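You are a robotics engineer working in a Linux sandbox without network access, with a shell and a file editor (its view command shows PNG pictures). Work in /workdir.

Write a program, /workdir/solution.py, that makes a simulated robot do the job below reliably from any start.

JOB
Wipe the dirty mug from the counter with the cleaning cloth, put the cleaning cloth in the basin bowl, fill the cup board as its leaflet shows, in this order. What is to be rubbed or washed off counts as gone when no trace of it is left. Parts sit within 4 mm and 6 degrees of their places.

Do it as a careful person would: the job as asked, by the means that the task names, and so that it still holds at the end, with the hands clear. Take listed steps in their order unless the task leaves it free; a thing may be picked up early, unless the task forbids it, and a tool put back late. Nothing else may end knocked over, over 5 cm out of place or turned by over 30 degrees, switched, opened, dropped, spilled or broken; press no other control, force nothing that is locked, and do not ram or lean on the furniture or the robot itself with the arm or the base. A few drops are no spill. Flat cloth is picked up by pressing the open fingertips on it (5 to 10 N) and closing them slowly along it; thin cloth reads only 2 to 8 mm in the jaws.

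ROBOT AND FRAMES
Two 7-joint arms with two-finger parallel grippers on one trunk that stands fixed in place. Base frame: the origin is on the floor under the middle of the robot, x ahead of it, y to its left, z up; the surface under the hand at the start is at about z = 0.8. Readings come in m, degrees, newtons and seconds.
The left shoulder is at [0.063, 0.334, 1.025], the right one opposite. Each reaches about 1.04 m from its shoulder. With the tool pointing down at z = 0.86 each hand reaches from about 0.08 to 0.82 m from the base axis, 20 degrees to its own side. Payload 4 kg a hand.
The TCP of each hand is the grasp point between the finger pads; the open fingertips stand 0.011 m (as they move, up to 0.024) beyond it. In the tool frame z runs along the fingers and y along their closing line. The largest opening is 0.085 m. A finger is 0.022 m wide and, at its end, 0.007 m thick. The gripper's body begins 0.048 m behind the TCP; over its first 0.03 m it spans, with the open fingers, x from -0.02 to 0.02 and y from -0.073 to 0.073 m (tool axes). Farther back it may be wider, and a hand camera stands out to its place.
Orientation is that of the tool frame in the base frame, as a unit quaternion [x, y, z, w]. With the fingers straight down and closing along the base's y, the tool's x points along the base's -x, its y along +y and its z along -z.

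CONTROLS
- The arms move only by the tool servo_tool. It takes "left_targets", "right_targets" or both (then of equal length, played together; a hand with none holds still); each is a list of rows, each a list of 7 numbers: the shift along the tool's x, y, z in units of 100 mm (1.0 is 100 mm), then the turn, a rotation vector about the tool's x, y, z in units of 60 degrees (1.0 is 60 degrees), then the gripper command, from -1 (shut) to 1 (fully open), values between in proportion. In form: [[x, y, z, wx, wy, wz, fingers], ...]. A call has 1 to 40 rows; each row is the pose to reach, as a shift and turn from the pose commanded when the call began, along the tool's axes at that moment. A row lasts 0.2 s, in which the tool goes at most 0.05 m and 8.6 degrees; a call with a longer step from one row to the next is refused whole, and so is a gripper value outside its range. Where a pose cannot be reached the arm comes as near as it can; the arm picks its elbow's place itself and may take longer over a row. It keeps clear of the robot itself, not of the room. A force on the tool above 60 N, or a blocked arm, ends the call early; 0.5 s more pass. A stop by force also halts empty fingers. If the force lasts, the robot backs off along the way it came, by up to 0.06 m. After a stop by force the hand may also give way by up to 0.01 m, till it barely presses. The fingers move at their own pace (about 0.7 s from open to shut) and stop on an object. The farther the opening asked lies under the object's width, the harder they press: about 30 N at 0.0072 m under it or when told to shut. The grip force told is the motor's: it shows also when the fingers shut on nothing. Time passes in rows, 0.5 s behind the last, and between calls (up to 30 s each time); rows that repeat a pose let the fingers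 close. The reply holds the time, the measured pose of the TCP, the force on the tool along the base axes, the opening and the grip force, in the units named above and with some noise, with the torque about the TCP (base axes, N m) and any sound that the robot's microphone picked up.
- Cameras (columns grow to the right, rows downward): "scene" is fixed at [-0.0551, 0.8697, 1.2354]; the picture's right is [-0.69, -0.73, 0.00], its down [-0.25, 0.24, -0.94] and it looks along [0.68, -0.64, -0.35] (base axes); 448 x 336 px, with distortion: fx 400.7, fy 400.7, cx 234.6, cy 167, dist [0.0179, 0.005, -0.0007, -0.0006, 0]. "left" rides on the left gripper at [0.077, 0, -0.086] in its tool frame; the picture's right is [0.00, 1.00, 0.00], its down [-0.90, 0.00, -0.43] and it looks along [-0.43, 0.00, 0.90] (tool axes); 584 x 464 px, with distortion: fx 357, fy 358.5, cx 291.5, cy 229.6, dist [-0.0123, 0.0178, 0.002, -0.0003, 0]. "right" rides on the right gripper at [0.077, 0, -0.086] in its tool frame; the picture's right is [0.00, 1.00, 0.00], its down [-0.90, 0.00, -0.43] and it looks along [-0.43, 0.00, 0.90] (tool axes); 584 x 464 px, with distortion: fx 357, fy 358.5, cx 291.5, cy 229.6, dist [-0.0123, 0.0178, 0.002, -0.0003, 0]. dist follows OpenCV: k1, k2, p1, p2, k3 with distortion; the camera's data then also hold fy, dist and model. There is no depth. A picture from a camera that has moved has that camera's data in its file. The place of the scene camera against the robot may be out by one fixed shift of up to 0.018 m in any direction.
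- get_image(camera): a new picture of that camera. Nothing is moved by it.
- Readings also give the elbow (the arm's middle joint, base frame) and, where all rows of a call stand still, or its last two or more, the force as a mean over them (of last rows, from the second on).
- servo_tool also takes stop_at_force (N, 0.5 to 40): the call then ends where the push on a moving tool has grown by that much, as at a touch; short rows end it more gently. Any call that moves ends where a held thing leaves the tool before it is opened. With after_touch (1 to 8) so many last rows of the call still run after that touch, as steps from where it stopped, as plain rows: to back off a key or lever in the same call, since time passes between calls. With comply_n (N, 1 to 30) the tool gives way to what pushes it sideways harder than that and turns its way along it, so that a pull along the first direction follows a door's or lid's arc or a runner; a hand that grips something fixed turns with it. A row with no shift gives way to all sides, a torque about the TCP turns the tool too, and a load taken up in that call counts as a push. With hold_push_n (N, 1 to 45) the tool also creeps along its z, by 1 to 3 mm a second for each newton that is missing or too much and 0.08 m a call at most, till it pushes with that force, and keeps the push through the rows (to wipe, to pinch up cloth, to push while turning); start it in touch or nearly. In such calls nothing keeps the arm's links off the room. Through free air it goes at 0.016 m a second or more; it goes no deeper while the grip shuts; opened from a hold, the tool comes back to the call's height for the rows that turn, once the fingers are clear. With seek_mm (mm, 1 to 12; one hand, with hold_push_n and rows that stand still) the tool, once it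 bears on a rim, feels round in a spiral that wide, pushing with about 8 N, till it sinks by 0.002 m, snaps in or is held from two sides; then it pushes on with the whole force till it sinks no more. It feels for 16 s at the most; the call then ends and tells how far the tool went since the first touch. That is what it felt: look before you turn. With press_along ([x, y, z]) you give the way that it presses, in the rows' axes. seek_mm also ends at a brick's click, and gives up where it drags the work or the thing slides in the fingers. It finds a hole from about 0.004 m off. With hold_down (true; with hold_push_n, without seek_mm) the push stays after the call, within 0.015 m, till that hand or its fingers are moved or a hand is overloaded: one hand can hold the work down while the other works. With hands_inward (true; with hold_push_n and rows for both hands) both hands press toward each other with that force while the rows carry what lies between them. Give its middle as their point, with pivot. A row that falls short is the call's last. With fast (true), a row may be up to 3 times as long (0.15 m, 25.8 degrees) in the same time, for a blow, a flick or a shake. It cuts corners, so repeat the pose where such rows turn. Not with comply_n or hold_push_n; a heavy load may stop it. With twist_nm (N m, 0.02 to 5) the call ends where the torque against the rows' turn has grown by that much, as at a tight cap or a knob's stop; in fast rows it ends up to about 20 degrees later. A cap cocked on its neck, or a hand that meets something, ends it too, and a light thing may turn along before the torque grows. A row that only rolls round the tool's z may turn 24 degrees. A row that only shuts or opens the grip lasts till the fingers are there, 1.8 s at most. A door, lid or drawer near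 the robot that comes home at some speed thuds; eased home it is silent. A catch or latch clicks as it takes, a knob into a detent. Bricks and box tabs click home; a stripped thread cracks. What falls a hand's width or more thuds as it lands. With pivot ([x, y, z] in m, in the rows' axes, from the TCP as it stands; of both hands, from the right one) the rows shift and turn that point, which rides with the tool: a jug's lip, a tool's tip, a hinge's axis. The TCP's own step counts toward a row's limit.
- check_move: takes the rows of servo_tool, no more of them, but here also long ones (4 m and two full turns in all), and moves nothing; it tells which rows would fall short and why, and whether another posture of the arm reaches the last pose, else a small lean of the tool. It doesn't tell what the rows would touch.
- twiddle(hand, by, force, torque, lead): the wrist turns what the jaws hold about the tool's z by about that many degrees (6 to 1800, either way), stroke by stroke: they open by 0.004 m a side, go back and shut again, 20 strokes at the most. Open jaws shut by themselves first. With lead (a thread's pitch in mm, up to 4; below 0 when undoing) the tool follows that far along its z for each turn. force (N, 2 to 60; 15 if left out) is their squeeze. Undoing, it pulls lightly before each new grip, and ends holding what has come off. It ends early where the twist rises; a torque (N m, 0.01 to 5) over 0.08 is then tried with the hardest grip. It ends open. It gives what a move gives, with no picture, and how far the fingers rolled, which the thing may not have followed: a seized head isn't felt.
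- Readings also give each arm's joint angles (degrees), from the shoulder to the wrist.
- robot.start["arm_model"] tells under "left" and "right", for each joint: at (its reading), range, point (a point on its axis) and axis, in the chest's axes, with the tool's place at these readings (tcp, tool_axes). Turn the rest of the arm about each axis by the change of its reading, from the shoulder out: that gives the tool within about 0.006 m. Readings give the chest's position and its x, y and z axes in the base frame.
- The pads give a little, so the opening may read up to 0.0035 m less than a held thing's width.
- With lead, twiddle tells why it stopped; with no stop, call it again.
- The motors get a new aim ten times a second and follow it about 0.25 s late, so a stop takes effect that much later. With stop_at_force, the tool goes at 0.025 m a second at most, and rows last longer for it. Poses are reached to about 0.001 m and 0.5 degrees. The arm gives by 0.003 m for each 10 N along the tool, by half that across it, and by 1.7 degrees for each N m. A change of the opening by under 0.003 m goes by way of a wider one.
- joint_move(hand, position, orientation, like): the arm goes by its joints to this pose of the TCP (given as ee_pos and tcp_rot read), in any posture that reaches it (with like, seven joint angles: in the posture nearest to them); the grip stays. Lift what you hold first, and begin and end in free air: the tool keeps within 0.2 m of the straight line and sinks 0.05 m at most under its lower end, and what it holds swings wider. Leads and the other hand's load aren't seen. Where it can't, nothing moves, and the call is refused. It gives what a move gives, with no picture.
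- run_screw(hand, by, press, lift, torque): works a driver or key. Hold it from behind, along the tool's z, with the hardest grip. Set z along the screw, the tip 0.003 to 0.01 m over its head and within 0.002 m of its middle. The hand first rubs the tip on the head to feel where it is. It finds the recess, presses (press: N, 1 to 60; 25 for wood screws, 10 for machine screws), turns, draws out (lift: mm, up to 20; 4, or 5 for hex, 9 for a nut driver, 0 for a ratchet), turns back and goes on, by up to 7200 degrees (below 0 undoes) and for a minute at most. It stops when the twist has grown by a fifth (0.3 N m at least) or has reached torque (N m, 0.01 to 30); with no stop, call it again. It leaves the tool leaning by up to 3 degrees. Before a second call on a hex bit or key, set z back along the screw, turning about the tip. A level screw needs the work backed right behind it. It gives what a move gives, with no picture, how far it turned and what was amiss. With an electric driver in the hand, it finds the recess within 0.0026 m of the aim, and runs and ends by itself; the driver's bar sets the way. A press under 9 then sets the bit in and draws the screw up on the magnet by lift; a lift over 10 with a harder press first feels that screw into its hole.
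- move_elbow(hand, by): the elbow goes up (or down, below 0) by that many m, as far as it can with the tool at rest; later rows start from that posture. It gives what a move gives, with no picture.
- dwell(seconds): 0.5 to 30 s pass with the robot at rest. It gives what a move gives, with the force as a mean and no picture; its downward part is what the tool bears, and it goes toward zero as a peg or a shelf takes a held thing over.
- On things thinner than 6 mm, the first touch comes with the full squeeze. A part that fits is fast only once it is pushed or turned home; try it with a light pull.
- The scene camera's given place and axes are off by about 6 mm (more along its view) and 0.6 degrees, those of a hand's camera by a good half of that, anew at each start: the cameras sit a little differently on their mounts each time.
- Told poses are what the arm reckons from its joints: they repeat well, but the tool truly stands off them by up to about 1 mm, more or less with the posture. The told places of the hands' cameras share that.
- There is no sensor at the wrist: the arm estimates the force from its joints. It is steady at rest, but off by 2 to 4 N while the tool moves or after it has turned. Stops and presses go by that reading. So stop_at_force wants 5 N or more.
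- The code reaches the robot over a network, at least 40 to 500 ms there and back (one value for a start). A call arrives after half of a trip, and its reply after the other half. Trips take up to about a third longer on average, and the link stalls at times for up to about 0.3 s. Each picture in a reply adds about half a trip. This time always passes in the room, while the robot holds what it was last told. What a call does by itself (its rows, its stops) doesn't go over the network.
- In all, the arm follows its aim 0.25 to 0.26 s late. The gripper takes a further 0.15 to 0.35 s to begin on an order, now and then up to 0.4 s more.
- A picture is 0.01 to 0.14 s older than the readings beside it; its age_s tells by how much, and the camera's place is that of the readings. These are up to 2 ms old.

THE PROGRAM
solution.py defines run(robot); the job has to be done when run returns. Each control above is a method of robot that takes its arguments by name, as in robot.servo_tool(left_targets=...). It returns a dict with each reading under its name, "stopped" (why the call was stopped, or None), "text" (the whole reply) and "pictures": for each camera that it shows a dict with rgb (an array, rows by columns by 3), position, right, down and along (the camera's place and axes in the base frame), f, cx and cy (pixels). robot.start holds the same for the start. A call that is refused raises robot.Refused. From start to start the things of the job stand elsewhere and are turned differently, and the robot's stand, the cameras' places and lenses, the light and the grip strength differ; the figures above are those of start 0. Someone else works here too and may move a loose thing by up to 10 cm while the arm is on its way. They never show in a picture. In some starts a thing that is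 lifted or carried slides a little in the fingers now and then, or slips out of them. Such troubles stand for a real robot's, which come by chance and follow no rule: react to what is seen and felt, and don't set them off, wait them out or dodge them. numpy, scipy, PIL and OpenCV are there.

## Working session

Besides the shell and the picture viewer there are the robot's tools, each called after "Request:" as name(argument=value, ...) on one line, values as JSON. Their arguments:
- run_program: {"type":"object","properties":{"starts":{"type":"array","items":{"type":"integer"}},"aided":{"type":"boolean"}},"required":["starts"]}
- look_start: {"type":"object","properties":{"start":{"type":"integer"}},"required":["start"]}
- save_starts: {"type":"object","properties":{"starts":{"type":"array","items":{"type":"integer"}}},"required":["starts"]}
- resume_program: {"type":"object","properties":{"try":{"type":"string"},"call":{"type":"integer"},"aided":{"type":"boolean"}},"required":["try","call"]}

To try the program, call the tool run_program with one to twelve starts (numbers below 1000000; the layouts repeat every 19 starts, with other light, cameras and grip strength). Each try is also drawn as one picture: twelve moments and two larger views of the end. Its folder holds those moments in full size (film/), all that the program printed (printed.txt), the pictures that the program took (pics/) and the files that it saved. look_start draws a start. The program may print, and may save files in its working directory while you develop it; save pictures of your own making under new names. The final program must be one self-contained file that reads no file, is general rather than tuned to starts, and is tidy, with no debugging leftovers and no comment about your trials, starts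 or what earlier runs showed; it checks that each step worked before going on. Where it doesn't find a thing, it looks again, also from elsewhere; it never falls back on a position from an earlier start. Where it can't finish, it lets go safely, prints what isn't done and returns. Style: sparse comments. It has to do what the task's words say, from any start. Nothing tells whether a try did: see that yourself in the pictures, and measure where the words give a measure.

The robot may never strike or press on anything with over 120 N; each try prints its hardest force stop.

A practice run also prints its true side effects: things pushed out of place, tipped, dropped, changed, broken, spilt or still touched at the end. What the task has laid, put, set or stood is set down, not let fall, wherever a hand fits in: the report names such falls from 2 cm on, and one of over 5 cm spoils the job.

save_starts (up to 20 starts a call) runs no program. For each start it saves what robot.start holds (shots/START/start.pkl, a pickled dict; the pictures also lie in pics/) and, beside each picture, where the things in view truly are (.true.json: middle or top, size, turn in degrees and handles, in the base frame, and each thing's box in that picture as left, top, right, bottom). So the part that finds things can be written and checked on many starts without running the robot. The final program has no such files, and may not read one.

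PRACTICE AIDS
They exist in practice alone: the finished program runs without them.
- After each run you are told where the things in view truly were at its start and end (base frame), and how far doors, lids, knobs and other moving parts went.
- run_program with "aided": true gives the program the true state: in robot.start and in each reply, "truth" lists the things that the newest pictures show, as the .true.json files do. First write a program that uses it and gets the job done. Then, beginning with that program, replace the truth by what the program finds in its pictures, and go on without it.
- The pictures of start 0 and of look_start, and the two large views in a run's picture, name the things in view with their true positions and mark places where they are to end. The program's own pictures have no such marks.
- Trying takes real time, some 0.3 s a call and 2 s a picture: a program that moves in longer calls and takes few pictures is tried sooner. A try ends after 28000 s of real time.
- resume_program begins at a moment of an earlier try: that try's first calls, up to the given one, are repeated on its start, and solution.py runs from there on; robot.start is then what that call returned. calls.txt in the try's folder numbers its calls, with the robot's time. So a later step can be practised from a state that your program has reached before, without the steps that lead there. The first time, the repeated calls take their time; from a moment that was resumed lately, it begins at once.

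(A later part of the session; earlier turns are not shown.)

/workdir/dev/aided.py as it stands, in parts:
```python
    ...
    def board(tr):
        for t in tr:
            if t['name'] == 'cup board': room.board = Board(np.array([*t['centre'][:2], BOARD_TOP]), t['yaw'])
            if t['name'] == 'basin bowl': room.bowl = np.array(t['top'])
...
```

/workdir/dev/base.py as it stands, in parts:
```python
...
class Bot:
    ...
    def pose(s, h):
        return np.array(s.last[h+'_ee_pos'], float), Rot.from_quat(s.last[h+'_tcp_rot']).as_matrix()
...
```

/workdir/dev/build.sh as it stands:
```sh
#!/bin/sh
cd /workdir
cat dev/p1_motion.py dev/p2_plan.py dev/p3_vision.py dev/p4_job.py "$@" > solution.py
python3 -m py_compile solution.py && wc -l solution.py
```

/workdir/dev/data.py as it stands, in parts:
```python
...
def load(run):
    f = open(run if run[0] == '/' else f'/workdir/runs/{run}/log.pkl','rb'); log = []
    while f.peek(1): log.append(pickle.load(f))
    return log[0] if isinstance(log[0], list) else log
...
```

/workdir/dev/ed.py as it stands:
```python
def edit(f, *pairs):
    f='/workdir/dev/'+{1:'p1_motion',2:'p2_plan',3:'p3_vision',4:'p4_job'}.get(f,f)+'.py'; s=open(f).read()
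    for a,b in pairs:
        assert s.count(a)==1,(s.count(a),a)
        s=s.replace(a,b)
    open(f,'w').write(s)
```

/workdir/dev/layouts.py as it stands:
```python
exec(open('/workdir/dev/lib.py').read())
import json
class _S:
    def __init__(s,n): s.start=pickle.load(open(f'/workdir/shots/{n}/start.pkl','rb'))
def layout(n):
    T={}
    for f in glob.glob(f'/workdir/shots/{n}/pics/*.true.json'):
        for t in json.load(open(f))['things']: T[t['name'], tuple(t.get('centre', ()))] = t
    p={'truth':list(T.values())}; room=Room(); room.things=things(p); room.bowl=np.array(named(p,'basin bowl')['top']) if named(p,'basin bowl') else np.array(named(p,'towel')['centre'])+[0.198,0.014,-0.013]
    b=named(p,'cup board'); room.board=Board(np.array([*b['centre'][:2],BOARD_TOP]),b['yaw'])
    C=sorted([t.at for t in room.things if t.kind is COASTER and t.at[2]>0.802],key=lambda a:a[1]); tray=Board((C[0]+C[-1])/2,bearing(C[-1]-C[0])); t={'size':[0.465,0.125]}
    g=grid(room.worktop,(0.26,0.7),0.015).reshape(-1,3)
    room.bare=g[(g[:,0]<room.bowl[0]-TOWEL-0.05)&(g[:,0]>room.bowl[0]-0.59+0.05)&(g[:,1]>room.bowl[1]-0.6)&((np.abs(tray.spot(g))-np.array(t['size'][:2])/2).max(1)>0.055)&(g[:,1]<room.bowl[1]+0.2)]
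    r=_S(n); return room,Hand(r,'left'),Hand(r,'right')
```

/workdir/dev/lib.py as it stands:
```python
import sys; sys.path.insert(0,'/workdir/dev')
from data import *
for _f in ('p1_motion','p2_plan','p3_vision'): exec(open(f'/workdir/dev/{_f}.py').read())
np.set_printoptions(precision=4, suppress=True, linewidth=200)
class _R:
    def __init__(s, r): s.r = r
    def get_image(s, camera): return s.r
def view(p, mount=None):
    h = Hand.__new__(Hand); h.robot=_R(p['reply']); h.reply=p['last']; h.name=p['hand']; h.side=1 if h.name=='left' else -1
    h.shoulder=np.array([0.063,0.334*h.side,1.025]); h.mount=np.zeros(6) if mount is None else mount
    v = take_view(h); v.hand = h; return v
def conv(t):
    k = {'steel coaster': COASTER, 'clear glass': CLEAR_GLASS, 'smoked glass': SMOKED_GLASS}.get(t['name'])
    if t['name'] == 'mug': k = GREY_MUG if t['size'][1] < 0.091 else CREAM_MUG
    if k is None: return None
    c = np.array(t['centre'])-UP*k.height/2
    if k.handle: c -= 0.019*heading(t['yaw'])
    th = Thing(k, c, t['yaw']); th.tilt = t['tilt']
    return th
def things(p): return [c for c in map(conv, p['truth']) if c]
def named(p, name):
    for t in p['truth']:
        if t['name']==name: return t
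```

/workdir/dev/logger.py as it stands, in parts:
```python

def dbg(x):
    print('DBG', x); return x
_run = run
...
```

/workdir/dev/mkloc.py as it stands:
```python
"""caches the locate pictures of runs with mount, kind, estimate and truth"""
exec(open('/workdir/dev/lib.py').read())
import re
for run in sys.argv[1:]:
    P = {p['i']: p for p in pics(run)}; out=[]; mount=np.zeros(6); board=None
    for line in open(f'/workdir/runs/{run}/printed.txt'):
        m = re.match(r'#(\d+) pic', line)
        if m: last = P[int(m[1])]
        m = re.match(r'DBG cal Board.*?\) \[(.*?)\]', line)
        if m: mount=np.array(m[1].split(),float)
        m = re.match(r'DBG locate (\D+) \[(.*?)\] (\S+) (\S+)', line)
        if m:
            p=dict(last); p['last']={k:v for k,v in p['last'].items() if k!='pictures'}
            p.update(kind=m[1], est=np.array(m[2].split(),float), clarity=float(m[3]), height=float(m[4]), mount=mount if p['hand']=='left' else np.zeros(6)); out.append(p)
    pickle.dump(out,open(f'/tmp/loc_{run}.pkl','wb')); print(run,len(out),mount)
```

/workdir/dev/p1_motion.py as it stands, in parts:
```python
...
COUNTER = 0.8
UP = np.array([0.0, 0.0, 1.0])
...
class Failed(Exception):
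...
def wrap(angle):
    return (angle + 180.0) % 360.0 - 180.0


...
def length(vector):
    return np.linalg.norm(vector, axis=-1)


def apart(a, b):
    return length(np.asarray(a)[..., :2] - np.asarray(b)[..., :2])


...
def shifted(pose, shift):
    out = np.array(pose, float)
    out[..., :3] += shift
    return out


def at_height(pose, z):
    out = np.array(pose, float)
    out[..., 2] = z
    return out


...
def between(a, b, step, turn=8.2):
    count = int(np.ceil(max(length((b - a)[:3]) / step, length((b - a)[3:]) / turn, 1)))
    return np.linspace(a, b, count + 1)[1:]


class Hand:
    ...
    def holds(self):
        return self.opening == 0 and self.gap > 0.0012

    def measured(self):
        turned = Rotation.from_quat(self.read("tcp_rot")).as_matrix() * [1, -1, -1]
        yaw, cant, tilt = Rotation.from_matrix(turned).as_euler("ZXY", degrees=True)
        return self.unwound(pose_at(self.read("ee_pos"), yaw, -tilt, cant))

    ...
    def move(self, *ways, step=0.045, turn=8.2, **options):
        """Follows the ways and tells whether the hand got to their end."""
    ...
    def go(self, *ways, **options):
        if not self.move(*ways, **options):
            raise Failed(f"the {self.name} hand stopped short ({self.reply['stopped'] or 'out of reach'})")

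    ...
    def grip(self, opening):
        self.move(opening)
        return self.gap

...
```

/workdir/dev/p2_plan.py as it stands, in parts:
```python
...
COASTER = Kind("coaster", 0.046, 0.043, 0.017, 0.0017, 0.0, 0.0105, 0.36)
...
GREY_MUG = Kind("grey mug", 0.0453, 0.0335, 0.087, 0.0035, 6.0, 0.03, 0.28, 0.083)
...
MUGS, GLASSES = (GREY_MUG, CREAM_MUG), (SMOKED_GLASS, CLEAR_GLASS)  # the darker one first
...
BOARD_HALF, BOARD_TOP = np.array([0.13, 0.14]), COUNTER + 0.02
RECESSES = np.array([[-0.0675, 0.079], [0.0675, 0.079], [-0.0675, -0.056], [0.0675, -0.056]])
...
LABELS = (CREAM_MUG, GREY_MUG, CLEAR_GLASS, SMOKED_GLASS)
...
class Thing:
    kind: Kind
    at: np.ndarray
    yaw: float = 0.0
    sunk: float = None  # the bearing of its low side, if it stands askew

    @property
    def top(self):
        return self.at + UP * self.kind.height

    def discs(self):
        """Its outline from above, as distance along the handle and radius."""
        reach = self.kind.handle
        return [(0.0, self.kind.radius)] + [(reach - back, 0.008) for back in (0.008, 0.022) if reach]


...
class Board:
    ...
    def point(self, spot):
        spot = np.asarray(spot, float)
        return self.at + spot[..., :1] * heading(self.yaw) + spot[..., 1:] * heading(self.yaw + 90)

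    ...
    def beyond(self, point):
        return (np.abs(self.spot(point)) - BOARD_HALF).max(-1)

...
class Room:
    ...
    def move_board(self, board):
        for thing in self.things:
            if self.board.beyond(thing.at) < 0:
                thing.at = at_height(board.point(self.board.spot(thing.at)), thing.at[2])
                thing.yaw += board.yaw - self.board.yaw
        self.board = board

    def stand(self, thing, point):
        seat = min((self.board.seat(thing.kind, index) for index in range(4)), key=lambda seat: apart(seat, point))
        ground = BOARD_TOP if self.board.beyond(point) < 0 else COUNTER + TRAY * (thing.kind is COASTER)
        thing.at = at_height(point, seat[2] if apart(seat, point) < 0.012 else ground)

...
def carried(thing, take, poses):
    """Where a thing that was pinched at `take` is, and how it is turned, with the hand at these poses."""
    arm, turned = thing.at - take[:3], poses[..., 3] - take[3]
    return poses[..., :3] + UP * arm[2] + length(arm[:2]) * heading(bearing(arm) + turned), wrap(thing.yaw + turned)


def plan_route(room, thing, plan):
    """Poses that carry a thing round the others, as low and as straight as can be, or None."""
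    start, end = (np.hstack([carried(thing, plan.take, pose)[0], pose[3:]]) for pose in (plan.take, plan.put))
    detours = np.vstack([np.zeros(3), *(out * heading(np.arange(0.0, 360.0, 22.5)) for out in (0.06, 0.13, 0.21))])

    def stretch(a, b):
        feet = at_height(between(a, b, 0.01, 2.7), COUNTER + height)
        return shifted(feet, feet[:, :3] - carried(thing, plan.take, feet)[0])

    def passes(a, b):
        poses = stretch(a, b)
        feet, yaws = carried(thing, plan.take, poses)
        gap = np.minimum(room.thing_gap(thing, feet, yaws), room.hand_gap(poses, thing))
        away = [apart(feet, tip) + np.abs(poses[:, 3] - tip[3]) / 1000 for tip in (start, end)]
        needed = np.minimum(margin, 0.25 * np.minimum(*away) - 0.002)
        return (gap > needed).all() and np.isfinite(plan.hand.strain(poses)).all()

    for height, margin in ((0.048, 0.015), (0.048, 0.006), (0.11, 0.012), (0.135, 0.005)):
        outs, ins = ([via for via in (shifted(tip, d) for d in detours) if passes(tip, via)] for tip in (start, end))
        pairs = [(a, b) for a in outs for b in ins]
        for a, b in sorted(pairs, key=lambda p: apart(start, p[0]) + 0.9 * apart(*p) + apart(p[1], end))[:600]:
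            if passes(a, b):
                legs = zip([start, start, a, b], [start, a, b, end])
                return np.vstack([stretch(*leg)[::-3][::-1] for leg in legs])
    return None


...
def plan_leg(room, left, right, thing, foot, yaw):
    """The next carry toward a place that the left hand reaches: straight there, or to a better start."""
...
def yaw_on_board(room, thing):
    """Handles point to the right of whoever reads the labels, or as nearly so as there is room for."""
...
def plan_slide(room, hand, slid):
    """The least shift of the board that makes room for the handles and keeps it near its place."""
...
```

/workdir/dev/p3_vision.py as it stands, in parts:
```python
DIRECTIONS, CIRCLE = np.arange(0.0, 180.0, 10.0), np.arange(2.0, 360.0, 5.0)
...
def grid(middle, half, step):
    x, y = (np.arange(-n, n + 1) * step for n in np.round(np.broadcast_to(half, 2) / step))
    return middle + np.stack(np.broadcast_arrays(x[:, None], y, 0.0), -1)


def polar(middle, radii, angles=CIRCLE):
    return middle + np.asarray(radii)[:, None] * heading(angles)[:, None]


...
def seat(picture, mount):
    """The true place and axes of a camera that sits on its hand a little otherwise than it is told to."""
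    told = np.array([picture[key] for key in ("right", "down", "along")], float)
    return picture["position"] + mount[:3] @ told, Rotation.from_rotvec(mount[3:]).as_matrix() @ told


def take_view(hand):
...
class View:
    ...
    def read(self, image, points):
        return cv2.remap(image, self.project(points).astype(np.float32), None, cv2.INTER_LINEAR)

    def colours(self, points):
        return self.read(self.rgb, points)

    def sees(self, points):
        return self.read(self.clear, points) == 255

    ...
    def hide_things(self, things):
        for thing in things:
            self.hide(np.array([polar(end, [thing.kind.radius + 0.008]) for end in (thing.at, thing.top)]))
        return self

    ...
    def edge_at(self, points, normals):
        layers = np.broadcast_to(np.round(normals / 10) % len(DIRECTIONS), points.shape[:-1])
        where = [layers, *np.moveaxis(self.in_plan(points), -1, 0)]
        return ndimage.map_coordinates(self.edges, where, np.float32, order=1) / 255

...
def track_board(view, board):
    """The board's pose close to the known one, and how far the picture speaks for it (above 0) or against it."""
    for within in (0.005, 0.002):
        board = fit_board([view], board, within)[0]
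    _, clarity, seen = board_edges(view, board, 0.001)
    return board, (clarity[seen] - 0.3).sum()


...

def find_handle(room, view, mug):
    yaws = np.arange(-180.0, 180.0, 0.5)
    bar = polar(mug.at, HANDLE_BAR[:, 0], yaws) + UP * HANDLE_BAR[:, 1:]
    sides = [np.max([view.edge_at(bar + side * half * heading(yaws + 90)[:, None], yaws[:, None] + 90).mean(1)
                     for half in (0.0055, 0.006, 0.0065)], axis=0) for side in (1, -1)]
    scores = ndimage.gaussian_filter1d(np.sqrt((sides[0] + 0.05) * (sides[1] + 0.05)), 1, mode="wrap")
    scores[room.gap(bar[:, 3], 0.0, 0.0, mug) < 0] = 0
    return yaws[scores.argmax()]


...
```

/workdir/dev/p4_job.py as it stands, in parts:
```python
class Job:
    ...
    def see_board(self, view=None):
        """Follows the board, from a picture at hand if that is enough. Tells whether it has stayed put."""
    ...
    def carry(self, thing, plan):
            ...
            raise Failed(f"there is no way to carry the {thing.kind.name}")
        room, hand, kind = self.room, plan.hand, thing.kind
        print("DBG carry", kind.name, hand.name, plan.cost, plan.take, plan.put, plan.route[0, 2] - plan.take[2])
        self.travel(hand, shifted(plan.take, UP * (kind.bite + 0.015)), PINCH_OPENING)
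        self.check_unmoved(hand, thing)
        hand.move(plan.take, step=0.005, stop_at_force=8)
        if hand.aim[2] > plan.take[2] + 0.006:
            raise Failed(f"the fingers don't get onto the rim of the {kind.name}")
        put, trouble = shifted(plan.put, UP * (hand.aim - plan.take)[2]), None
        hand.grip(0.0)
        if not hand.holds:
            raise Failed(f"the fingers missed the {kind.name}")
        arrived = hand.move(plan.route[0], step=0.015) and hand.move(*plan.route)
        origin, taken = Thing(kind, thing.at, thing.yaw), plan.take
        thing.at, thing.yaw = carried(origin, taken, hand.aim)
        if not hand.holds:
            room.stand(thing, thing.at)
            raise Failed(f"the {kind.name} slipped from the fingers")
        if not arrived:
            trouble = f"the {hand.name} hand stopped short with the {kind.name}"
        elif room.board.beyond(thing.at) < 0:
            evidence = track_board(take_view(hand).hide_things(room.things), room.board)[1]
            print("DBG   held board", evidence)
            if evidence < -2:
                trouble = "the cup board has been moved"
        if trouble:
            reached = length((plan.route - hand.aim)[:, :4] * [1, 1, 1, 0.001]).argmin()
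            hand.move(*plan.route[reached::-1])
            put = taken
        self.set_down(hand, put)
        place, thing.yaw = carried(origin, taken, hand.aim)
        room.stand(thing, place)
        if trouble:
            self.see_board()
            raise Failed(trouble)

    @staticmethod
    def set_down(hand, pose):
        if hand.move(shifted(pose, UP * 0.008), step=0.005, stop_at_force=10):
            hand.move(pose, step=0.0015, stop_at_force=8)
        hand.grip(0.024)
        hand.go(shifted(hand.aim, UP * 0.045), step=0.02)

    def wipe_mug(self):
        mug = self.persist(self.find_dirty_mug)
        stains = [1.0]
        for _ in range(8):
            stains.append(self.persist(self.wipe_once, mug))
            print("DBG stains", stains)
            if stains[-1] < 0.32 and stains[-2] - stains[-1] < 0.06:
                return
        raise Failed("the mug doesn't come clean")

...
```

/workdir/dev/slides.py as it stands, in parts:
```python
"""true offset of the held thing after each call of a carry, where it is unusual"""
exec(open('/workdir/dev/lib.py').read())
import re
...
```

```bash
cd /workdir && cat > /tmp/t2.py <<'E'
exec(open('/workdir/dev/lib.py').read())
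K={k.name:k for k in (COASTER,*MUGS,*GLASSES)}
D=np.arange(-0.030,0.0301,0.002)
def prof(view, kind, foot, w):
    tops = grid(foot+UP*kind.height, w, 0.0005)
    out=[]
    for lift in D:
        rings = tops[...,None,None,:] + UP*lift + polar(0,[kind.radius,kind.radius-kind.wall])
        seen = view.sees(polar(foot+UP*(kind.height+lift),[kind.radius]))[:,0]
        e = view.edge_at(rings, CIRCLE[:,None]).max(-1)
        out.append(e[...,seen].mean(-1).max())
    return np.array(out)
res=[]
for f in sorted(glob.glob('/tmp/held_01*.pkl'))[int(sys.argv[1])::2]:
    for p in pickle.load(open(f,'rb')):
        kind=K[p['kind']]
        if kind is COASTER: continue
        v=view(p,p['mount']); pose=v.hand.measured()
        pose[3]=p['take'][3]+wrap(pose[3]-p['take'][3])
        foot,_=carried(Thing(kind,p['at'],p['yaw']),p['take'],pose)
        res.append((kind.name,p['run'],p['i'],prof(v,kind,foot,0.003),p['mount']))
pickle.dump(res,open(f'/tmp/prof{sys.argv[1]}.pkl','wb'))
E
(python3 /tmp/t2.py 0 & python3 /tmp/t2.py 1; wait); python3 - <<'E'
import pickle,numpy as np
np.set_printoptions(precision=2,suppress=True,linewidth=220)
R=pickle.load(open('/tmp/prof0.pkl','rb'))+pickle.load(open('/tmp/prof1.pkl','rb'))
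D=np.arange(-30,31,2)
for k in sorted({r[0] for r in R}):
    P=np.array([r[3] for r in R if r[0]==k])
    print(k,len(P),'median',np.median(P,0)[::2]); print('  argmax',sorted(D[P.argmax(1)].tolist()))
    nom=P[:,(D>=-12)&(D<=6)].max(1); low=P[:,D<=-16].max(1); hi=P[:,(D>=14)].max(1)
    print('  false ratio top',np.sort(low/nom)[-4:],' true ratio (26mm) pct',np.percentile(nom/hi,[0,10,50]))
print({r[1]:(r[4][:3]*1000).round(1).tolist() for r in R})
E
```

```text
clear glass 41 median [0.22 0.22 0.23 0.22 0.23 0.23 0.25 0.29 0.35 0.28 0.21 0.18 0.17 0.17 0.19 0.16]
  argmax [-24, -16, -12, -12, -8, -4, -4, -2, 0, 0, 0, 0, 0, 0, 0, 2, 2, 2, 2, 2, 2, 2, 2, 2, 2, 4, 4, 4, 4, 4, 4, 4, 4, 4, 4, 6, 6, 6, 6, 8, 30]
  false ratio top [0.9  0.96 1.04 1.14]  true ratio (26mm) pct [0.82 1.13 1.49]
cream mug 37 median [0.16 0.15 0.16 0.15 0.17 0.26 0.28 0.41 0.53 0.41 0.3  0.24 0.23 0.21 0.18 0.16]
  argmax [-10, 0, 0, 0, 0, 0, 0, 0, 0, 2, 2, 2, 2, 2, 2, 2, 2, 2, 2, 2, 2, 2, 2, 2, 2, 2, 2, 2, 2, 2, 2, 4, 4, 4, 4, 4, 4]
  false ratio top [0.42 0.42 0.43 0.98]  true ratio (26mm) pct [1.36 1.68 2.08]
grey mug 30 median [0.17 0.18 0.18 0.18 0.19 0.24 0.29 0.47 0.58 0.39 0.3  0.23 0.23 0.2  0.19 0.18]
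  argmax [-8, -2, -2, 0, 0, 0, 0, 0, 0, 0, 0, 0, 2, 2, 2, 2, 2, 2, 2, 2, 2, 2, 2, 2, 4, 4, 4, 4, 4, 4]
  false ratio top [0.39 0.4  0.4  0.43]  true ratio (26mm) pct [1.53 2.1  2.66]
smoked glass 31 median [0.23 0.22 0.23 0.23 0.23 0.25 0.31 0.36 0.41 0.33 0.24 0.22 0.22 0.22 0.25 0.21]
  argmax [-2, -2, -2, 0, 0, 0, 0, 0, 0, 2, 2, 2, 2, 2, 2, 2, 2, 2, 2, 2, 2, 4, 4, 4, 6, 8, 24, 24, 24, 26, 28]
  false ratio top [0.8  0.85 0.91 0.99]  true ratio (26mm) pct [0.74 0.95 1.65]
{'013_start0': [2.2, 0.4, -5.9], '013_start13': [0.0, 1.7, -2.2], '013_start16': [-1.0, 1.0, -1.0], '013_start3': [1.7, -0.7, -4.1], '013_start4': [0.2, 2.0, 5.7], '014_start10': [-0.6, -0.2, -0.1], '014_start15': [0.6, 3.2, -1.6], '014_start21': [1.3, -2.4, 2.7], '014_start28': [1.3, 0.4, -1.7], '014_start33': [0.1, -0.4, 4.7], '014_start7': [1.6, 3.7, -1.4], '013_start1': [-0.5, 4.2, 3.3], '013_start14': [0.2, -2.4, -1.1], '013_start21': [1.4, -2.5, 2.6], '013_start37': [-1.5, 0.6, -4.8], '013_start6': [0.1, 0.5, 0.4], '013_start9': [1.0, 3.3, -8.3], '014_start12': [1.2, 1.4, -4.9], '014_start17': [-2.7, 4.3, 4.7], '014_start24': [-1.7, -2.4, -1.2], '014_start30': [1.9, 0.8, -2.0], '014_start4': [0.3, 1.5, 5.6], '014_start8': [0.4, 0.9, -10.6]}
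```

```bash
cd /workdir && python3 dev/mkloc.py $(ls runs | grep -E '^014') > /dev/null; ls /tmp/loc_* | wc -l; cat > /tmp/t3.py <<'E'
exec(open('/workdir/dev/lib.py').read())
def st(view, mug, lo, hi, f):
    z=np.linspace(lo,hi,12)
    wall = polar(mug.at, 0.035+(z-0.025)*0.004/0.035) + UP * z[:, None]
    mouth = wall + (view.lens - wall) * (mug.top - wall)[..., 2:] / (view.lens - wall)[..., 2:]
    seen = view.sees(wall) & (apart(mouth, mug.at) < mug.kind.radius - 0.009)
    red, _, blue = f(view.colours(wall)[seen],axis=0) / np.percentile(view.rgb, 75, axis=(0, 1))
    return (red - blue) / (red + 0.04)
for f in sorted(glob.glob('/tmp/loc_01[34]*.pkl')):
    rows=[]
    for p in pickle.load(open(f,'rb')):
        if p['kind']=='grey mug' and p['height']<0.2 and p['clarity']>0.28 and (p['tag'].startswith('find_dirty') or p['tag']=='wipe_once/locate'):
            v=view(p,p['mount']); m=Thing(GREY_MUG,p['est'])
            rows.append([st(v,m,0.025,0.06,np.mean),st(v,m,0.025,0.06,np.median),st(v,m,0.04,0.07,np.median)])
    rows=np.array(rows)[:4].round(2)
    print(f[9:-4], *[str(c.tolist()).replace('0000','')[:0]+' '.join(f'{x:5.2f}' for x in c)+' |' for c in rows.T])
E
python3 /tmp/t3.py
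```

```text
29
013_start0  0.62  0.05  0.04 |  0.66  0.10  0.07 |  0.66  0.09  0.07 |
013_start1  0.61  0.12  0.12 |  0.66  0.15  0.15 |  0.66  0.14  0.13 |
013_start13  0.61  0.03  0.04 |  0.65  0.07  0.08 |  0.66  0.06  0.08 |
013_start14  0.61  0.00  0.01 |  0.64  0.01 -0.01 |  0.64 -0.02 -0.04 |
013_start16  0.62  0.03  0.03 |  0.66  0.04  0.03 |  0.67  0.02  0.02 |
013_start21  0.67  0.07  0.04 |  0.71  0.05  0.03 |  0.71  0.05  0.03 |
013_start3  0.65  0.02  0.01 |  0.69  0.03  0.03 |  0.69  0.04  0.03 |
013_start37  0.62  0.13  0.10 |  0.64  0.13  0.11 |  0.65  0.10  0.10 |
013_start4  0.65  0.01 -0.01 |  0.66  0.04  0.00 |  0.67  0.01  0.00 |
013_start6  0.61  0.12  0.10 |  0.64  0.10  0.12 |  0.64  0.08  0.08 |
013_start7  0.63  0.17  0.16 |  0.65  0.21  0.19 |  0.67  0.16  0.16 |
013_start9  0.60 -0.02  0.00 |  0.64  0.03  0.04 |  0.64  0.00  0.01 |
014_start10  0.62  0.02  0.02 |  0.66  0.02  0.05 |  0.66  0.00  0.03 |
014_start12  0.63  0.05  0.06 |  0.66  0.08  0.08 |  0.66  0.07  0.08 |
014_start15  0.64  0.06  0.07 |  0.68  0.10  0.11 |  0.68  0.10  0.09 |
014_start17  0.62  0.14  0.14 |  0.65  0.16  0.16 |  0.65  0.12  0.12 |
014_start21  0.67  0.58  0.15  0.17 |  0.71  0.61  0.16  0.18 |  0.71  0.63  0.14  0.16 |
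014_start24  0.61  0.06  0.05 |  0.63  0.05  0.05 |  0.64  0.04  0.03 |
014_start28  0.63  0.16  0.15 |  0.66  0.21  0.19 |  0.66  0.17  0.15 |
014_start30  0.64  0.56  0.09  0.09 |  0.68  0.59  0.12  0.11 |  0.69  0.60  0.10  0.09 |
014_start33  0.65  0.57  0.15  0.16 |  0.68  0.61  0.19  0.21 |  0.69  0.60  0.15  0.18 |
014_start4  0.65 -0.01 -0.02 |  0.67  0.01  0.01 |  0.67  0.00  0.01 |
014_start7  0.63  0.08  0.08 |  0.65  0.12  0.14 |  0.67  0.10  0.11 |
014_start8  0.62  0.24  0.27 |  0.67  0.29  0.32 |  0.67  0.24  0.27 |
```

```bash
cd /workdir && mkdir -p /tmp/bak014 && cp dev/p?_*.py /tmp/bak014/ && python3 - <<'E'
exec(open('/workdir/dev/ed.py').read())
edit(1,('''        return self.opening == 0 and self.gap > 0.0012
''','''        return self.opening == 0 and self.gap > 0.0012 and self.read("grip_force") > 4
'''))
edit(2,('''    sunk: float = None  # the bearing of its low side, if it stands askew
''','''    sunk: float = None  # the bearing of its low side, if it stands askew
    slid: bool = False
'''),
('''        feet = at_height(between(a, b, 0.01, 2.7), COUNTER + height)
''','''        feet = between(a, b, 0.01, 2.7)
        least = np.interp(room.board.beyond(feet[:, :3]), [0.05, 0.11], [BOARD_TOP + 0.042, COUNTER + 0.048])
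        feet[:, 2] = np.maximum(least, COUNTER + height)
'''),
('''((0.048, 0.015), (0.048, 0.006), (0.11, 0.012), (0.135, 0.005))''','''((0.0, 0.015), (0.0, 0.006), (0.11, 0.012), (0.135, 0.005))'''))
edit(3,('''def find_handle(room''','''def has_slid(view, cup):
    """Whether the rim of a held cup is gone from where it was pinched, or shows better farther down."""
    kind, scores = cup.kind, []
    for drop in np.arange(-0.009, 0.031, 0.003):
        rim = polar(cup.top - UP * drop, [kind.radius, kind.radius - kind.wall])
        edges = view.edge_at(grid(0, 0.004, 0.0005)[:, :, None, None] + rim, CIRCLE[:, None]).max(-1)
        scores.append(edges[..., view.sees(rim)[:, 0]].mean(-1).max())
    return max(scores[:8]) < max(0.8 * max(scores[8:]), kind.clarity * (kind in MUGS))


def find_handle(room'''))
edit(4,('''        put, trouble = shifted(plan.put, UP * (hand.aim - plan.take)[2]), None
        hand.grip(0.0)
        if not hand.holds:
            raise Failed(f"the fingers missed the {kind.name}")
        arrived = hand.move(plan.route[0], step=0.015) and hand.move(*plan.route)
        origin, taken = Thing(kind, thing.at, thing.yaw), plan.take
        thing.at, thing.yaw = carried(origin, taken, hand.aim)
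        if not hand.holds:
            room.stand(thing, thing.at)
            raise Failed(f"the {kind.name} slipped from the fingers")
        if not arrived:
            trouble = f"the {hand.name} hand stopped short with the {kind.name}"
        elif room.board.beyond(thing.at) < 0:
            evidence = track_board(take_view(hand).hide_things(room.things), room.board)[1]
            print("DBG   held board", evidence)
            if evidence < -2:
                trouble = "the cup board has been moved"
        if trouble:
            reached = length((plan.route - hand.aim)[:, :4] * [1, 1, 1, 0.001]).argmin()
            hand.move(*plan.route[reached::-1])
            put = taken
        self.set_down(hand, put)
        place, thing.yaw = carried(origin, taken, hand.aim)
        room.stand(thing, place)
        if trouble:
            self.see_board()
            raise Failed(trouble)

    @staticmethod
    def set_down(hand, pose):
        if hand.move(shifted(pose, UP * 0.008), step=0.005, stop_at_force=10):
            hand.move(pose, step=0.0015, stop_at_force=8)
        hand.grip(0.024)
        hand.go(shifted(hand.aim, UP * 0.045), step=0.02)
''','''        origin, put = Thing(kind, thing.at, thing.yaw), shifted(plan.put, UP * (hand.aim - plan.take)[2])
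        hand.grip(0.0)
        if not hand.holds:
            raise Failed(f"the fingers missed the {kind.name}")
        trouble = self.convey(thing, origin, plan)
        if trouble and hand.holds:
            reached = length((plan.route - hand.aim)[:, :4] * [1, 1, 1, 0.001]).argmin()
            hand.move(*plan.route[reached::-1])
        self.set_down(hand, plan.take if trouble else put)
        place, thing.yaw = carried(origin, plan.take, hand.aim)
        room.stand(thing, place)
        if trouble:
            self.see_board()
            raise Failed(trouble)

    def convey(self, thing, origin, plan):
        """Lifts a pinched thing and takes it along its route. Tells what went wrong, if anything did."""
        room, hand, name = self.room, plan.hand, thing.kind.name
        for lifting in (True, False):
            arrived = hand.move(plan.route[0], step=0.01) if lifting else hand.move(*plan.route)
            thing.at, thing.yaw = carried(origin, plan.take, hand.aim)
            if not hand.holds:
                return f"the {name} slipped from the fingers"
            if not arrived:
                return f"the {hand.name} hand stopped short with the {name}"
            if lifting and thing.kind is not COASTER:
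                thing.slid = not thing.slid and has_slid(take_view(hand), thing)
                if thing.slid:
                    return f"the {name} slid in the fingers"
        if room.board.beyond(thing.at) < 0:
            if dbg(track_board(take_view(hand).hide_things(room.things), room.board)[1], "  held board") < -2:
                return "the cup board has been moved"
        return None

    @staticmethod
    def set_down(hand, pose):
        if hand.holds and hand.move(shifted(pose, UP * 0.008), step=0.005, stop_at_force=10) and hand.holds:
            hand.move(pose, step=0.0015, stop_at_force=8)
        hand.grip(0.024 if hand.holds else 0.05)
        hand.go(shifted(hand.aim, UP * 0.045), step=0.02)
'''),
('''            if stains[-1] < 0.32 and stains[-2] - stains[-1] < 0.06:
                return
''','''            unchanged = sum(earlier - stains[-1] < 0.06 for earlier in stains[:-1])
            if unchanged and stains[-1] < min(0.2 * unchanged, 0.42):
                return
'''))
s=open('dev/logger.py').read().replace("def dbg(x):\n    print('DBG', x)","def dbg(x, w=''):\n    print('DBG', w, x)"); open('dev/logger.py','w').write(s)
E
cat dev/fake.py | head -150; grep -h "carry_cloth\|pinch_cloth" runs/014_*/printed.txt | grep -oP "gap \K[\d.]+ [\d.]+" | awk '$1<0.02{print $2}' | sort -n | head -5
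```

```text
"""kinematic stand-in with a flat-shaded camera, for dry runs: fake.py layout[:trouble,...] ..."""
exec(open('/workdir/dev/layouts.py').read())
import runpy, os
Rot = Rotation
class Fake:
    class Refused(Exception): pass
    def __init__(s, n, troubles):
        s.room, _, _ = layout(n); s.rng = np.random.default_rng(n); s.troubles = troubles
        s.start = pickle.load(open(f'/workdir/shots/{n}/start.pkl','rb')); s.cam = s.start['pictures']; s.start['pictures'] = {}
        s.s = dict(s.start); s.s['text'] = ''; s.held = {}; s.cloth = s.room.bowl+[-0.11,-0.382,-0.013]; s.dirt = 1.0; s.lifts = 0
        s.tray = np.array([t.at for t in s.room.things if t.kind is COASTER and t.at[2] > 0.802]); s.board0 = s.room.board.at
    def get_image(s, camera):
        R = Rot.from_quat(s.s[camera+'_tcp_rot']); pic = dict(s.cam[camera]); room = s.room; a = np.radians(25.5)
        pic.update(position=s.s[camera+'_ee_pos']+R.apply(LENS), right=R.apply([0,1,0]), down=R.apply([-np.cos(a),0,-np.sin(a)]), along=R.apply([-np.sin(a),0,np.cos(a)]))
        v = View(pic, np.array([.002,-.002,.003,.004,-.003,.005]), []); im = np.full(v.rgb.shape, (40,40,40), np.uint8)
        def fill(P, c):
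            P = np.array(P).reshape(-1,3); loc = (P-v.lens)@v.frame.T; P = P[loc[:,2] > 0.02]
            if len(P) > 2: cv2.fillConvexPoly(im, cv2.convexHull((v.project(P)*16).astype(np.int32)), [int(x) for x in c], cv2.LINE_AA, 4)
        b = at_height(room.bowl, .8)
        fill(grid(b-[0.2,0,0],(0.39,0.7),0.01), (130,110,75)); fill(grid(room.bowl+[.035,0,0],(.22,.25),.01), (150,125,85)); fill(polar(room.bowl+PLUG,[.03]), (30,30,30))
        B = room.board; fill(B.point(grid(np.zeros(3),BOARD_HALF,.01)[...,:2]), (110,70,25))
        for r in RECESSES: fill(polar(B.point(r),[.048]), (90,55,20))
        for t in sorted(room.things, key=lambda t: (t.kind is not COASTER, -apart(t.at, v.lens))):
            k = t.kind; c = np.array({COASTER:(58,38,20),GREY_MUG:(40,36,28),CREAM_MUG:(190,165,120),SMOKED_GLASS:(90,76,52),CLEAR_GLASS:(165,140,96)}[k])
            if k.handle: fill([t.at+o*heading(t.yaw)+w*heading(t.yaw+90)+UP*z for o,z in ((.04,.07),(.083,.06)) for w in (-.006,.006)], c)
            fill([polar(t.at,[k.floor]),polar(t.top,[k.radius])], c*0.95); fill(polar(t.top,[k.radius]), c*1.1)
            fill(polar(t.top,[k.radius-k.wall]), (2+16*s.dirt,2+6*s.dirt,2) if k is GREY_MUG else c*0.85)
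            if apart(t.at, v.lens) < 0.1 or not k.handle: fill(polar(t.at+UP*CORK,[k.floor]), c*1.05)
        g = np.random.default_rng(1); getattr(s, 'inmug', 0) or fill(s.cloth+heading(np.arange(0.,360,72))*.07, (75,60,40))
        for i in range(0 if getattr(s, 'inmug', 0) else 150):
            p = s.cloth+heading(g.uniform(0,360))*.06*g.uniform()**.5; fill(p+g.normal(size=(3,3))*[.008,.008,0], np.array((75,60,40))*g.uniform(.7,1.2))
        pic['rgb'] = np.clip(cv2.GaussianBlur(im.astype(np.float32),(0,0),.8)+s.rng.normal(size=im.shape)*1.2,0,255).astype(np.uint8)
        return dict(pictures={camera: pic}, stopped=None)
    def joint_move(s, hand, position, orientation, like):
        s.s[hand+'_ee_pos'] = position; s.s[hand+'_tcp_rot'] = orientation; s.s[hand+'_joint angles'] = like; s.s['t'] += 6; s.s['stopped'] = None; return dict(s.s)
    def trouble(s, name):
        if name in s.troubles: s.troubles.remove(name); print('!!!! TROUBLE', name); return True
    def servo_tool(s, **kw):
        room = s.room; s.s['stopped'] = None
        for h in ('left','right'):
            rows = kw.get(h+'_targets')
            if not rows: continue
            a = np.array([[0]*7]+rows); assert len(rows) <= 40 and np.abs(a[:,6]).max() <= 1
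            r = Rot.from_rotvec(a[:,3:6]*60, degrees=True); d = (r[:-1].inv()*r[1:]).as_rotvec(degrees=True); st = length(np.diff(a[:,:3],axis=0))
            assert st.max() <= 0.5 and (length(d) <= np.where((st < 1e-6) & (length(d[:,:2]) < 1e-3), 24, 8.6)).all(), (st, d)
            t = s.held.get(h); n = len(rows); slip = False
            if t is not None and st.sum() > 0.5:
                s.lifts += 1
                if s.trouble(f'slip{s.lifts}'): n = n//2; slip = True; s.s['stopped'] = 'slip'
            p0 = np.array(s.s[h+'_ee_pos']); R0 = Rot.from_quat(s.s[h+'_tcp_rot']); p = p0+R0.apply(a[n,:3]/10); R = R0*r[n]
            s.s[h+'_ee_pos'] = p.round(4).tolist(); s.s[h+'_tcp_rot'] = R.as_quat().tolist(); g = (a[-1,6]+1)*0.0425; s.s['t'] += 0.2*n+0.8
            tip = p+R.apply([0,0,.01]); w = 0.0002
            if t == 'cloth': s.cloth = p-UP*.05; s.dirt = max(0, s.dirt-(p[2] < .87)*length(d).sum()/3000); w = .01
            elif t == 'board': room.move_board(Board(room.board.at+(p-p0)*[1,1,0], room.board.yaw)); w = .044
            elif t == 'handle': w = .0124
            elif t: dR = R*R0.inv(); t.at = p+dR.apply(t.at-p0); t.yaw += dR.as_euler('ZXY',degrees=True)[0]; w = .0051
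            if t is not None and (g > w or slip):
                if t == 'cloth': s.cloth = at_height(s.cloth, .843 if room.in_bowl(s.cloth) else .815); s.inmug = any(apart(s.cloth, c.at) < .03 for c in room.cups)
                elif isinstance(t, Thing): z = t.at[2]; room.stand(t, t.at); print('---- released', t.kind.name, 'drop', round(z-t.at[2],4))
                s.held[h] = None; w = .0002
            elif t is None and g < .035:
                c = [c for c in room.things if abs(apart(tip,c.at)-c.kind.radius) < .01 and c.top[2]-.03 < tip[2] < c.top[2]+.01]
                if g > .02: s.held[h] = 'board' if p[2] < .835 and room.board.beyond(p) < 0 else None; w = .044*bool(s.held[h])
                elif apart(p, s.cloth) < .03 and p[2] < .88 and h == 'right': s.held[h] = 'cloth'; w = .01
                elif c: s.held[h] = c[0]; w = .005
                elif any(apart(p, c.at+.075*heading(c.yaw)) < .01 and p[2] < .87 for c in room.cups): s.held[h] = 'handle'; w = .0124
            s.s[h+'_finger_gap'] = round(max(g, w),4)
            for c in room.things:
                if length(c.top-p) < .08 and s.trouble(c.kind.name.split()[0]):
                    f = room.free_spots(c); f = f[(apart(f,c.at) < .1) & (apart(f,c.at) > .04)]
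                    if len(f): c.at = f[s.rng.integers(len(f))]
            if length(room.board.at-p) < .12 and s.trouble('board'): room.move_board(Board(room.board.at+[.02,.06,0], room.board.yaw+8))
            if length(room.board.at-p) < .15 and isinstance(t, Thing) and t.kind.handle and s.trouble('late'): room.move_board(Board(room.board.at+[.02,.06,0], room.board.yaw+8))
            if length(s.cloth-p) < .1 and s.trouble('cloth'): s.cloth = s.cloth+[-.02,-.08,0]
        return dict(s.s)
os.makedirs('/tmp/fake', exist_ok=True); os.chdir('/tmp/fake')
for n in sys.argv[1:]:
    print('=====', n); n, _, tr = n.partition(':'); f = Fake(int(n), tr.split(',')); runpy.run_path('/workdir/solution.py')['run'](f); B = f.room.board
    print('END time', round(f.s['t']), 'dirt', f.dirt, 'cloth', f.room.in_bowl(f.cloth), 'board', round(apart(B.at, f.board0),3), 'off', [round(min(apart(t.at, B.point(r)) for r in RECESSES)*1000,1) for t in f.room.things], 'left over', f.troubles)
13.8
13.8
13.9
14.5
14.5
```

```bash
cd /workdir && sed -i "s|s.s\[h+'_finger_gap'\] = round(max(g, w),4)|s.s[h+'_finger_gap'] = round(max(g, w),4); s.s[h+'_grip_force'] = 25.0*(g < w)|" dev/fake.py && dev/build.sh dev/logger.py && (timeout 550 python3 dev/fake.py 2:slip20,clear > /tmp/f1.txt & timeout 550 python3 dev/fake.py 9:board,slip25,late > /tmp/f2.txt; wait); grep -E "^(Trouble|Giving|Done|END|!!!|Traceback|DBG stains)" /tmp/f1.txt /tmp/f2.txt; grep "DBG carry" /tmp/f2.txt | cut -c1-170; cat dev/layouts.py | head -60
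```

```text
1346 solution.py
/tmp/f1.txt:DBG stains [1.0, 0.42109716]
/tmp/f1.txt:DBG stains [1.0, 0.42109716, -0.1707868]
/tmp/f1.txt:DBG stains [1.0, 0.42109716, -0.1707868, -0.1635839]
/tmp/f1.txt:!!!! TROUBLE slip20
/tmp/f1.txt:Trouble: the coaster slipped from the fingers
/tmp/f1.txt:!!!! TROUBLE clear
/tmp/f1.txt:Trouble: the clear glass has been moved
/tmp/f1.txt:Done.
/tmp/f1.txt:END time 614 dirt 0 cloth True board 0.029 off [1.5, 1.1, 0.9, 0.1, 1.3, 0.9, 1.3, 0.6] left over []
/tmp/f2.txt:!!!! TROUBLE board
/tmp/f2.txt:DBG stains [1.0, 0.42430103]
/tmp/f2.txt:DBG stains [1.0, 0.42430103, -0.16531023]
/tmp/f2.txt:DBG stains [1.0, 0.42430103, -0.16531023, -0.18733668]
/tmp/f2.txt:!!!! TROUBLE slip25
/tmp/f2.txt:Trouble: the grey mug slipped from the fingers
/tmp/f2.txt:!!!! TROUBLE late
/tmp/f2.txt:Trouble: the cup board has been moved
/tmp/f2.txt:Done.
/tmp/f2.txt:END time 714 dirt 0 cloth True board 0.128 off [1.1, 1.0, 1.0, 0.4, 1.5, 0.7, 0.6, 0.6] left over []
DBG carry grey mug right 5.402905272275641 [ 0.4054 -0.3625  0.8809  0.5     0.      6.    ] [ 0.3731 -0.0662  0.8809 12.5     0.      6.    ] 0.04800000000000004
DBG carry coaster left 0.8952235167750553 [ 0.4574  0.4033  0.8348 37.5     8.     -0.    ] [ 0.76    0.3164  0.8458 37.5     8.     -0.    ] 0.054025206238828116
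DBG carry coaster left 0.6611900193251169 [  0.4375   0.2452   0.8335 -75.       0.       0.    ] [  0.7313   0.4059   0.8445 -75.       0.       0.    ] 0.04932820878001
DBG carry coaster left 0.00626896060216717 [  0.4905   0.1841   0.8335 -22.5      0.      -0.    ] [  0.6725   0.3086   0.8445 -22.5      0.      -0.    ] 0.0450000000000
DBG carry coaster left 0.0012251724280401236 [  0.4948   0.0645   0.8335 -37.5      0.      -0.    ] [  0.6668   0.4359   0.8445 -37.5      0.      -0.    ] 0.04500000000
DBG carry grey mug left 1.1002387587092948 [  0.4072  -0.0291   0.8809 -92.5      0.      -6.    ] [ 0.7465  0.2837  0.8989 89.2376  0.     -6.    ] 0.04800000000000004
DBG carry grey mug left 0.7804187523317061 [  0.5486   0.1277   0.8809 -30.5      0.      -6.    ] [ 0.7475  0.2889  0.8989 81.7188  0.     -6.    ] 0.05101452284102437
DBG carry grey mug left 1.60004046799215 [  0.6192   0.0622   0.8832 -60.5     14.      -6.    ] [ 0.7812  0.3784  0.9012 52.215  14.     -6.    ] 0.04800000000000004
DBG carry cream mug left 0.6635092114602341 [  0.4278  -0.1274   0.8819 -89.5      0.       6.4   ] [  0.7405   0.4755   0.8999 -75.2269   0.       6.4   ] 0.048000000000
DBG carry clear glass right 2.0045777219345227 [  0.4408  -0.5149   0.8789 -22.5      0.       5.4   ] [  0.4556  -0.1174   0.8789 -22.5      0.       5.4   ] 0.048000000
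DBG carry clear glass left 0.0028552388089234646 [  0.4435  -0.1123   0.8789 -45.       0.       5.4   ] [  0.6268   0.4274   0.8969 -45.       0.       5.4   ] 0.0480000
DBG carry smoked glass right 2.0097913138593726 [  0.5826  -0.4575   0.881  -15.       0.      -4.5   ] [  0.4786  -0.049    0.881  -15.       0.      -4.5   ] 0.04800000
DBG carry smoked glass left 0.0028111516524051442 [  0.4422  -0.1138   0.881  -45.       0.       4.5   ] [  0.6592   0.2947   0.899  -45.       0.       4.5   ] 0.048000
exec(open('/workdir/dev/lib.py').read())
import json
class _S:
    def __init__(s,n): s.start=pickle.load(open(f'/workdir/shots/{n}/start.pkl','rb'))
def layout(n):
    T={}
    for f in glob.glob(f'/workdir/shots/{n}/pics/*.true.json'):
        for t in json.load(open(f))['things']: T[t['name'], tuple(t.get('centre', ()))] = t
    p={'truth':list(T.values())}; room=Room(); room.things=things(p); room.bowl=np.array(named(p,'basin bowl')['top']) if named(p,'basin bowl') else np.array(named(p,'towel')['centre'])+[0.198,0.014,-0.013]
    b=named(p,'cup board'); room.board=Board(np.array([*b['centre'][:2],BOARD_TOP]),b['yaw'])
    C=sorted([t.at for t in room.things if t.kind is COASTER and t.at[2]>0.802],key=lambda a:a[1]); tray=Board((C[0]+C[-1])/2,bearing(C[-1]-C[0])); t={'size':[0.465,0.125]}
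    g=grid(room.worktop,(0.26,0.7),0.015).reshape(-1,3)
    room.bare=g[(g[:,0]<room.bowl[0]-TOWEL-0.05)&(g[:,0]>room.bowl[0]-0.59+0.05)&(g[:,1]>room.bowl[1]-0.6)&((np.abs(tray.spot(g))-np.array(t['size'][:2])/2).max(1)>0.055)&(g[:,1]<room.bowl[1]+0.2)]
    r=_S(n); return room,Hand(r,'left'),Hand(r,'right')
```

```bash
cd /workdir && cat > /tmp/t4.py <<'E'
exec(open('/workdir/dev/layouts.py').read())
bare=pickle.load(open('/workdir/dev/bare.pkl','rb'))
for n in range(int(sys.argv[1]),19,2):
    room,L,R=layout(n)
    if n in bare: room.bare=bare[n]
    room.move_board(Board(room.board.at+plan_slide(room,L,np.zeros(3)),room.board.yaw))
    th = sorted(room.things, key=lambda thing: (thing.kind is not COASTER, not thing.kind.handle, -thing.at[1]))
    rec = sorted(range(4), key=lambda index: -room.board.point(RECESSES[index])[0])+[LABELS.index(c.kind) for c in th[4:]]
    out=[]
    for t,i in zip(th,rec):
        for k in range(3):
            p=plan_leg(room,L,R,t,room.board.seat(t.kind,i),yaw_on_board(room,t))
            if p is None: out.append('NONE'); break
            h=p.route[:,2].max()-p.take[2]+t.at[2]-COUNTER
            at,t.yaw=carried(t,p.take,p.put); room.stand(t,at); out.append(f"{p.hand.name[0]}{p.cost:.1f}/t{p.take[4]:.0f}"+('HIGH' if h>0.07 else ''))
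            if room.board.beyond(t.at)<0: break
    print(n,*out,flush=True)
E
(python3 /tmp/t4.py 0 & python3 /tmp/t4.py 1; wait) | sort -n
```

```text
0 l0.0/t0 l0.1/t0 l0.0/t0 l0.0/t0 l0.3/t0 l0.0/t0 l0.9/t0 l2.1/t27
1 l1.2/t14 l1.4/t14 l0.0/t0 l0.0/t0 l1.3/t14 l1.3/t14 r2.0/t0 l0.0/t0 r2.0/t0 l0.0/t0
2 l0.2/t0 l0.2/t0 l0.0/t0 l0.0/t0 l0.5/t0 l0.2/t0 l1.9/t27 r2.0/t0 l0.0/t0
3 l0.0/t0 l0.1/t0 l0.1/t0 l0.0/t0 l0.7/t0 l0.3/t0 l1.7/t20HIGH r2.0/t0 l0.0/t0HIGH
4 l0.9/t8 l0.7/t0 l0.0/t0 l0.0/t0 l0.4/t0 l1.5/t20 r2.0/t0 l0.0/t0 r2.0/t0 l0.0/t0
5 l0.0/t0 l0.1/t0 l0.0/t0 l0.0/t0 l0.4/t0 l2.1/t8 l1.4/t20 r2.0/t0 l0.0/t0
6 l1.0/t8 l0.1/t0 l0.0/t0 l0.0/t0 l0.4/t0 r2.6/t0 l0.5/t0 r2.0/t0 l0.0/t0 r2.0/t0 l0.0/t0
7 l0.8/t8 l1.0/t14 l0.0/t0 l0.0/t0 l0.9/t0 l0.7/t0 l1.4/t20 l1.5/t20
8 l0.0/t0 l0.0/t0 l0.1/t0 l0.1/t0 l0.7/t0 l1.2/t0 l0.1/t0 r2.0/t0 l0.0/t0
9 l0.9/t8 l0.9/t8 l0.0/t0 l0.0/t0 l0.3/t0 r3.0/t0 l0.8/t0 r2.0/t0 l0.0/t0 r2.0/t0 l0.0/t0
10 l0.1/t0 l0.1/t0 l0.0/t0 l0.0/t0 l0.0/t0 r2.6/t0 l0.3/t0 l2.3/t27 r2.0/t0 l0.0/t0
11 l0.0/t0 l0.1/t0 l0.0/t0 l0.0/t0 l0.3/t0 l0.1/t0 l2.1/t27 l1.1/t14
12 l0.1/t0 l0.1/t0 l0.0/t0 l0.0/t0 l0.3/t0 l0.2/t0 l1.4/t20 l2.3/t27
13 l0.9/t8 l0.3/t0 l0.0/t0 l0.0/t0 l0.7/t0 l0.1/t0 l0.9/t0 l2.4/t27
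14 l0.3/t0 l0.5/t0 l0.0/t0 l0.0/t0 l0.4/t0 l0.4/t0 l1.4/t20 l1.4/t20
15 l0.3/t0 l0.2/t0 l0.0/t0 l0.0/t0 l0.1/t0 l0.5/t0 l2.2/t27 l1.7/t20
16 l0.8/t8 l0.8/t8 l0.0/t0 l0.0/t0 l0.4/t0 l2.6/t20 l1.9/t27 r2.0/t0 l0.0/t0
17 l0.0/t0 l0.1/t0 l0.0/t0 l0.0/t0 l0.5/t0 l0.0/t0 r2.0/t0 l0.0/t0 r2.0/t0 l0.0/t0
18 l0.1/t0 l0.4/t0 l0.0/t0 l0.0/t0 l0.3/t0 l0.8/t0 l1.8/t20 l1.3/t14
```

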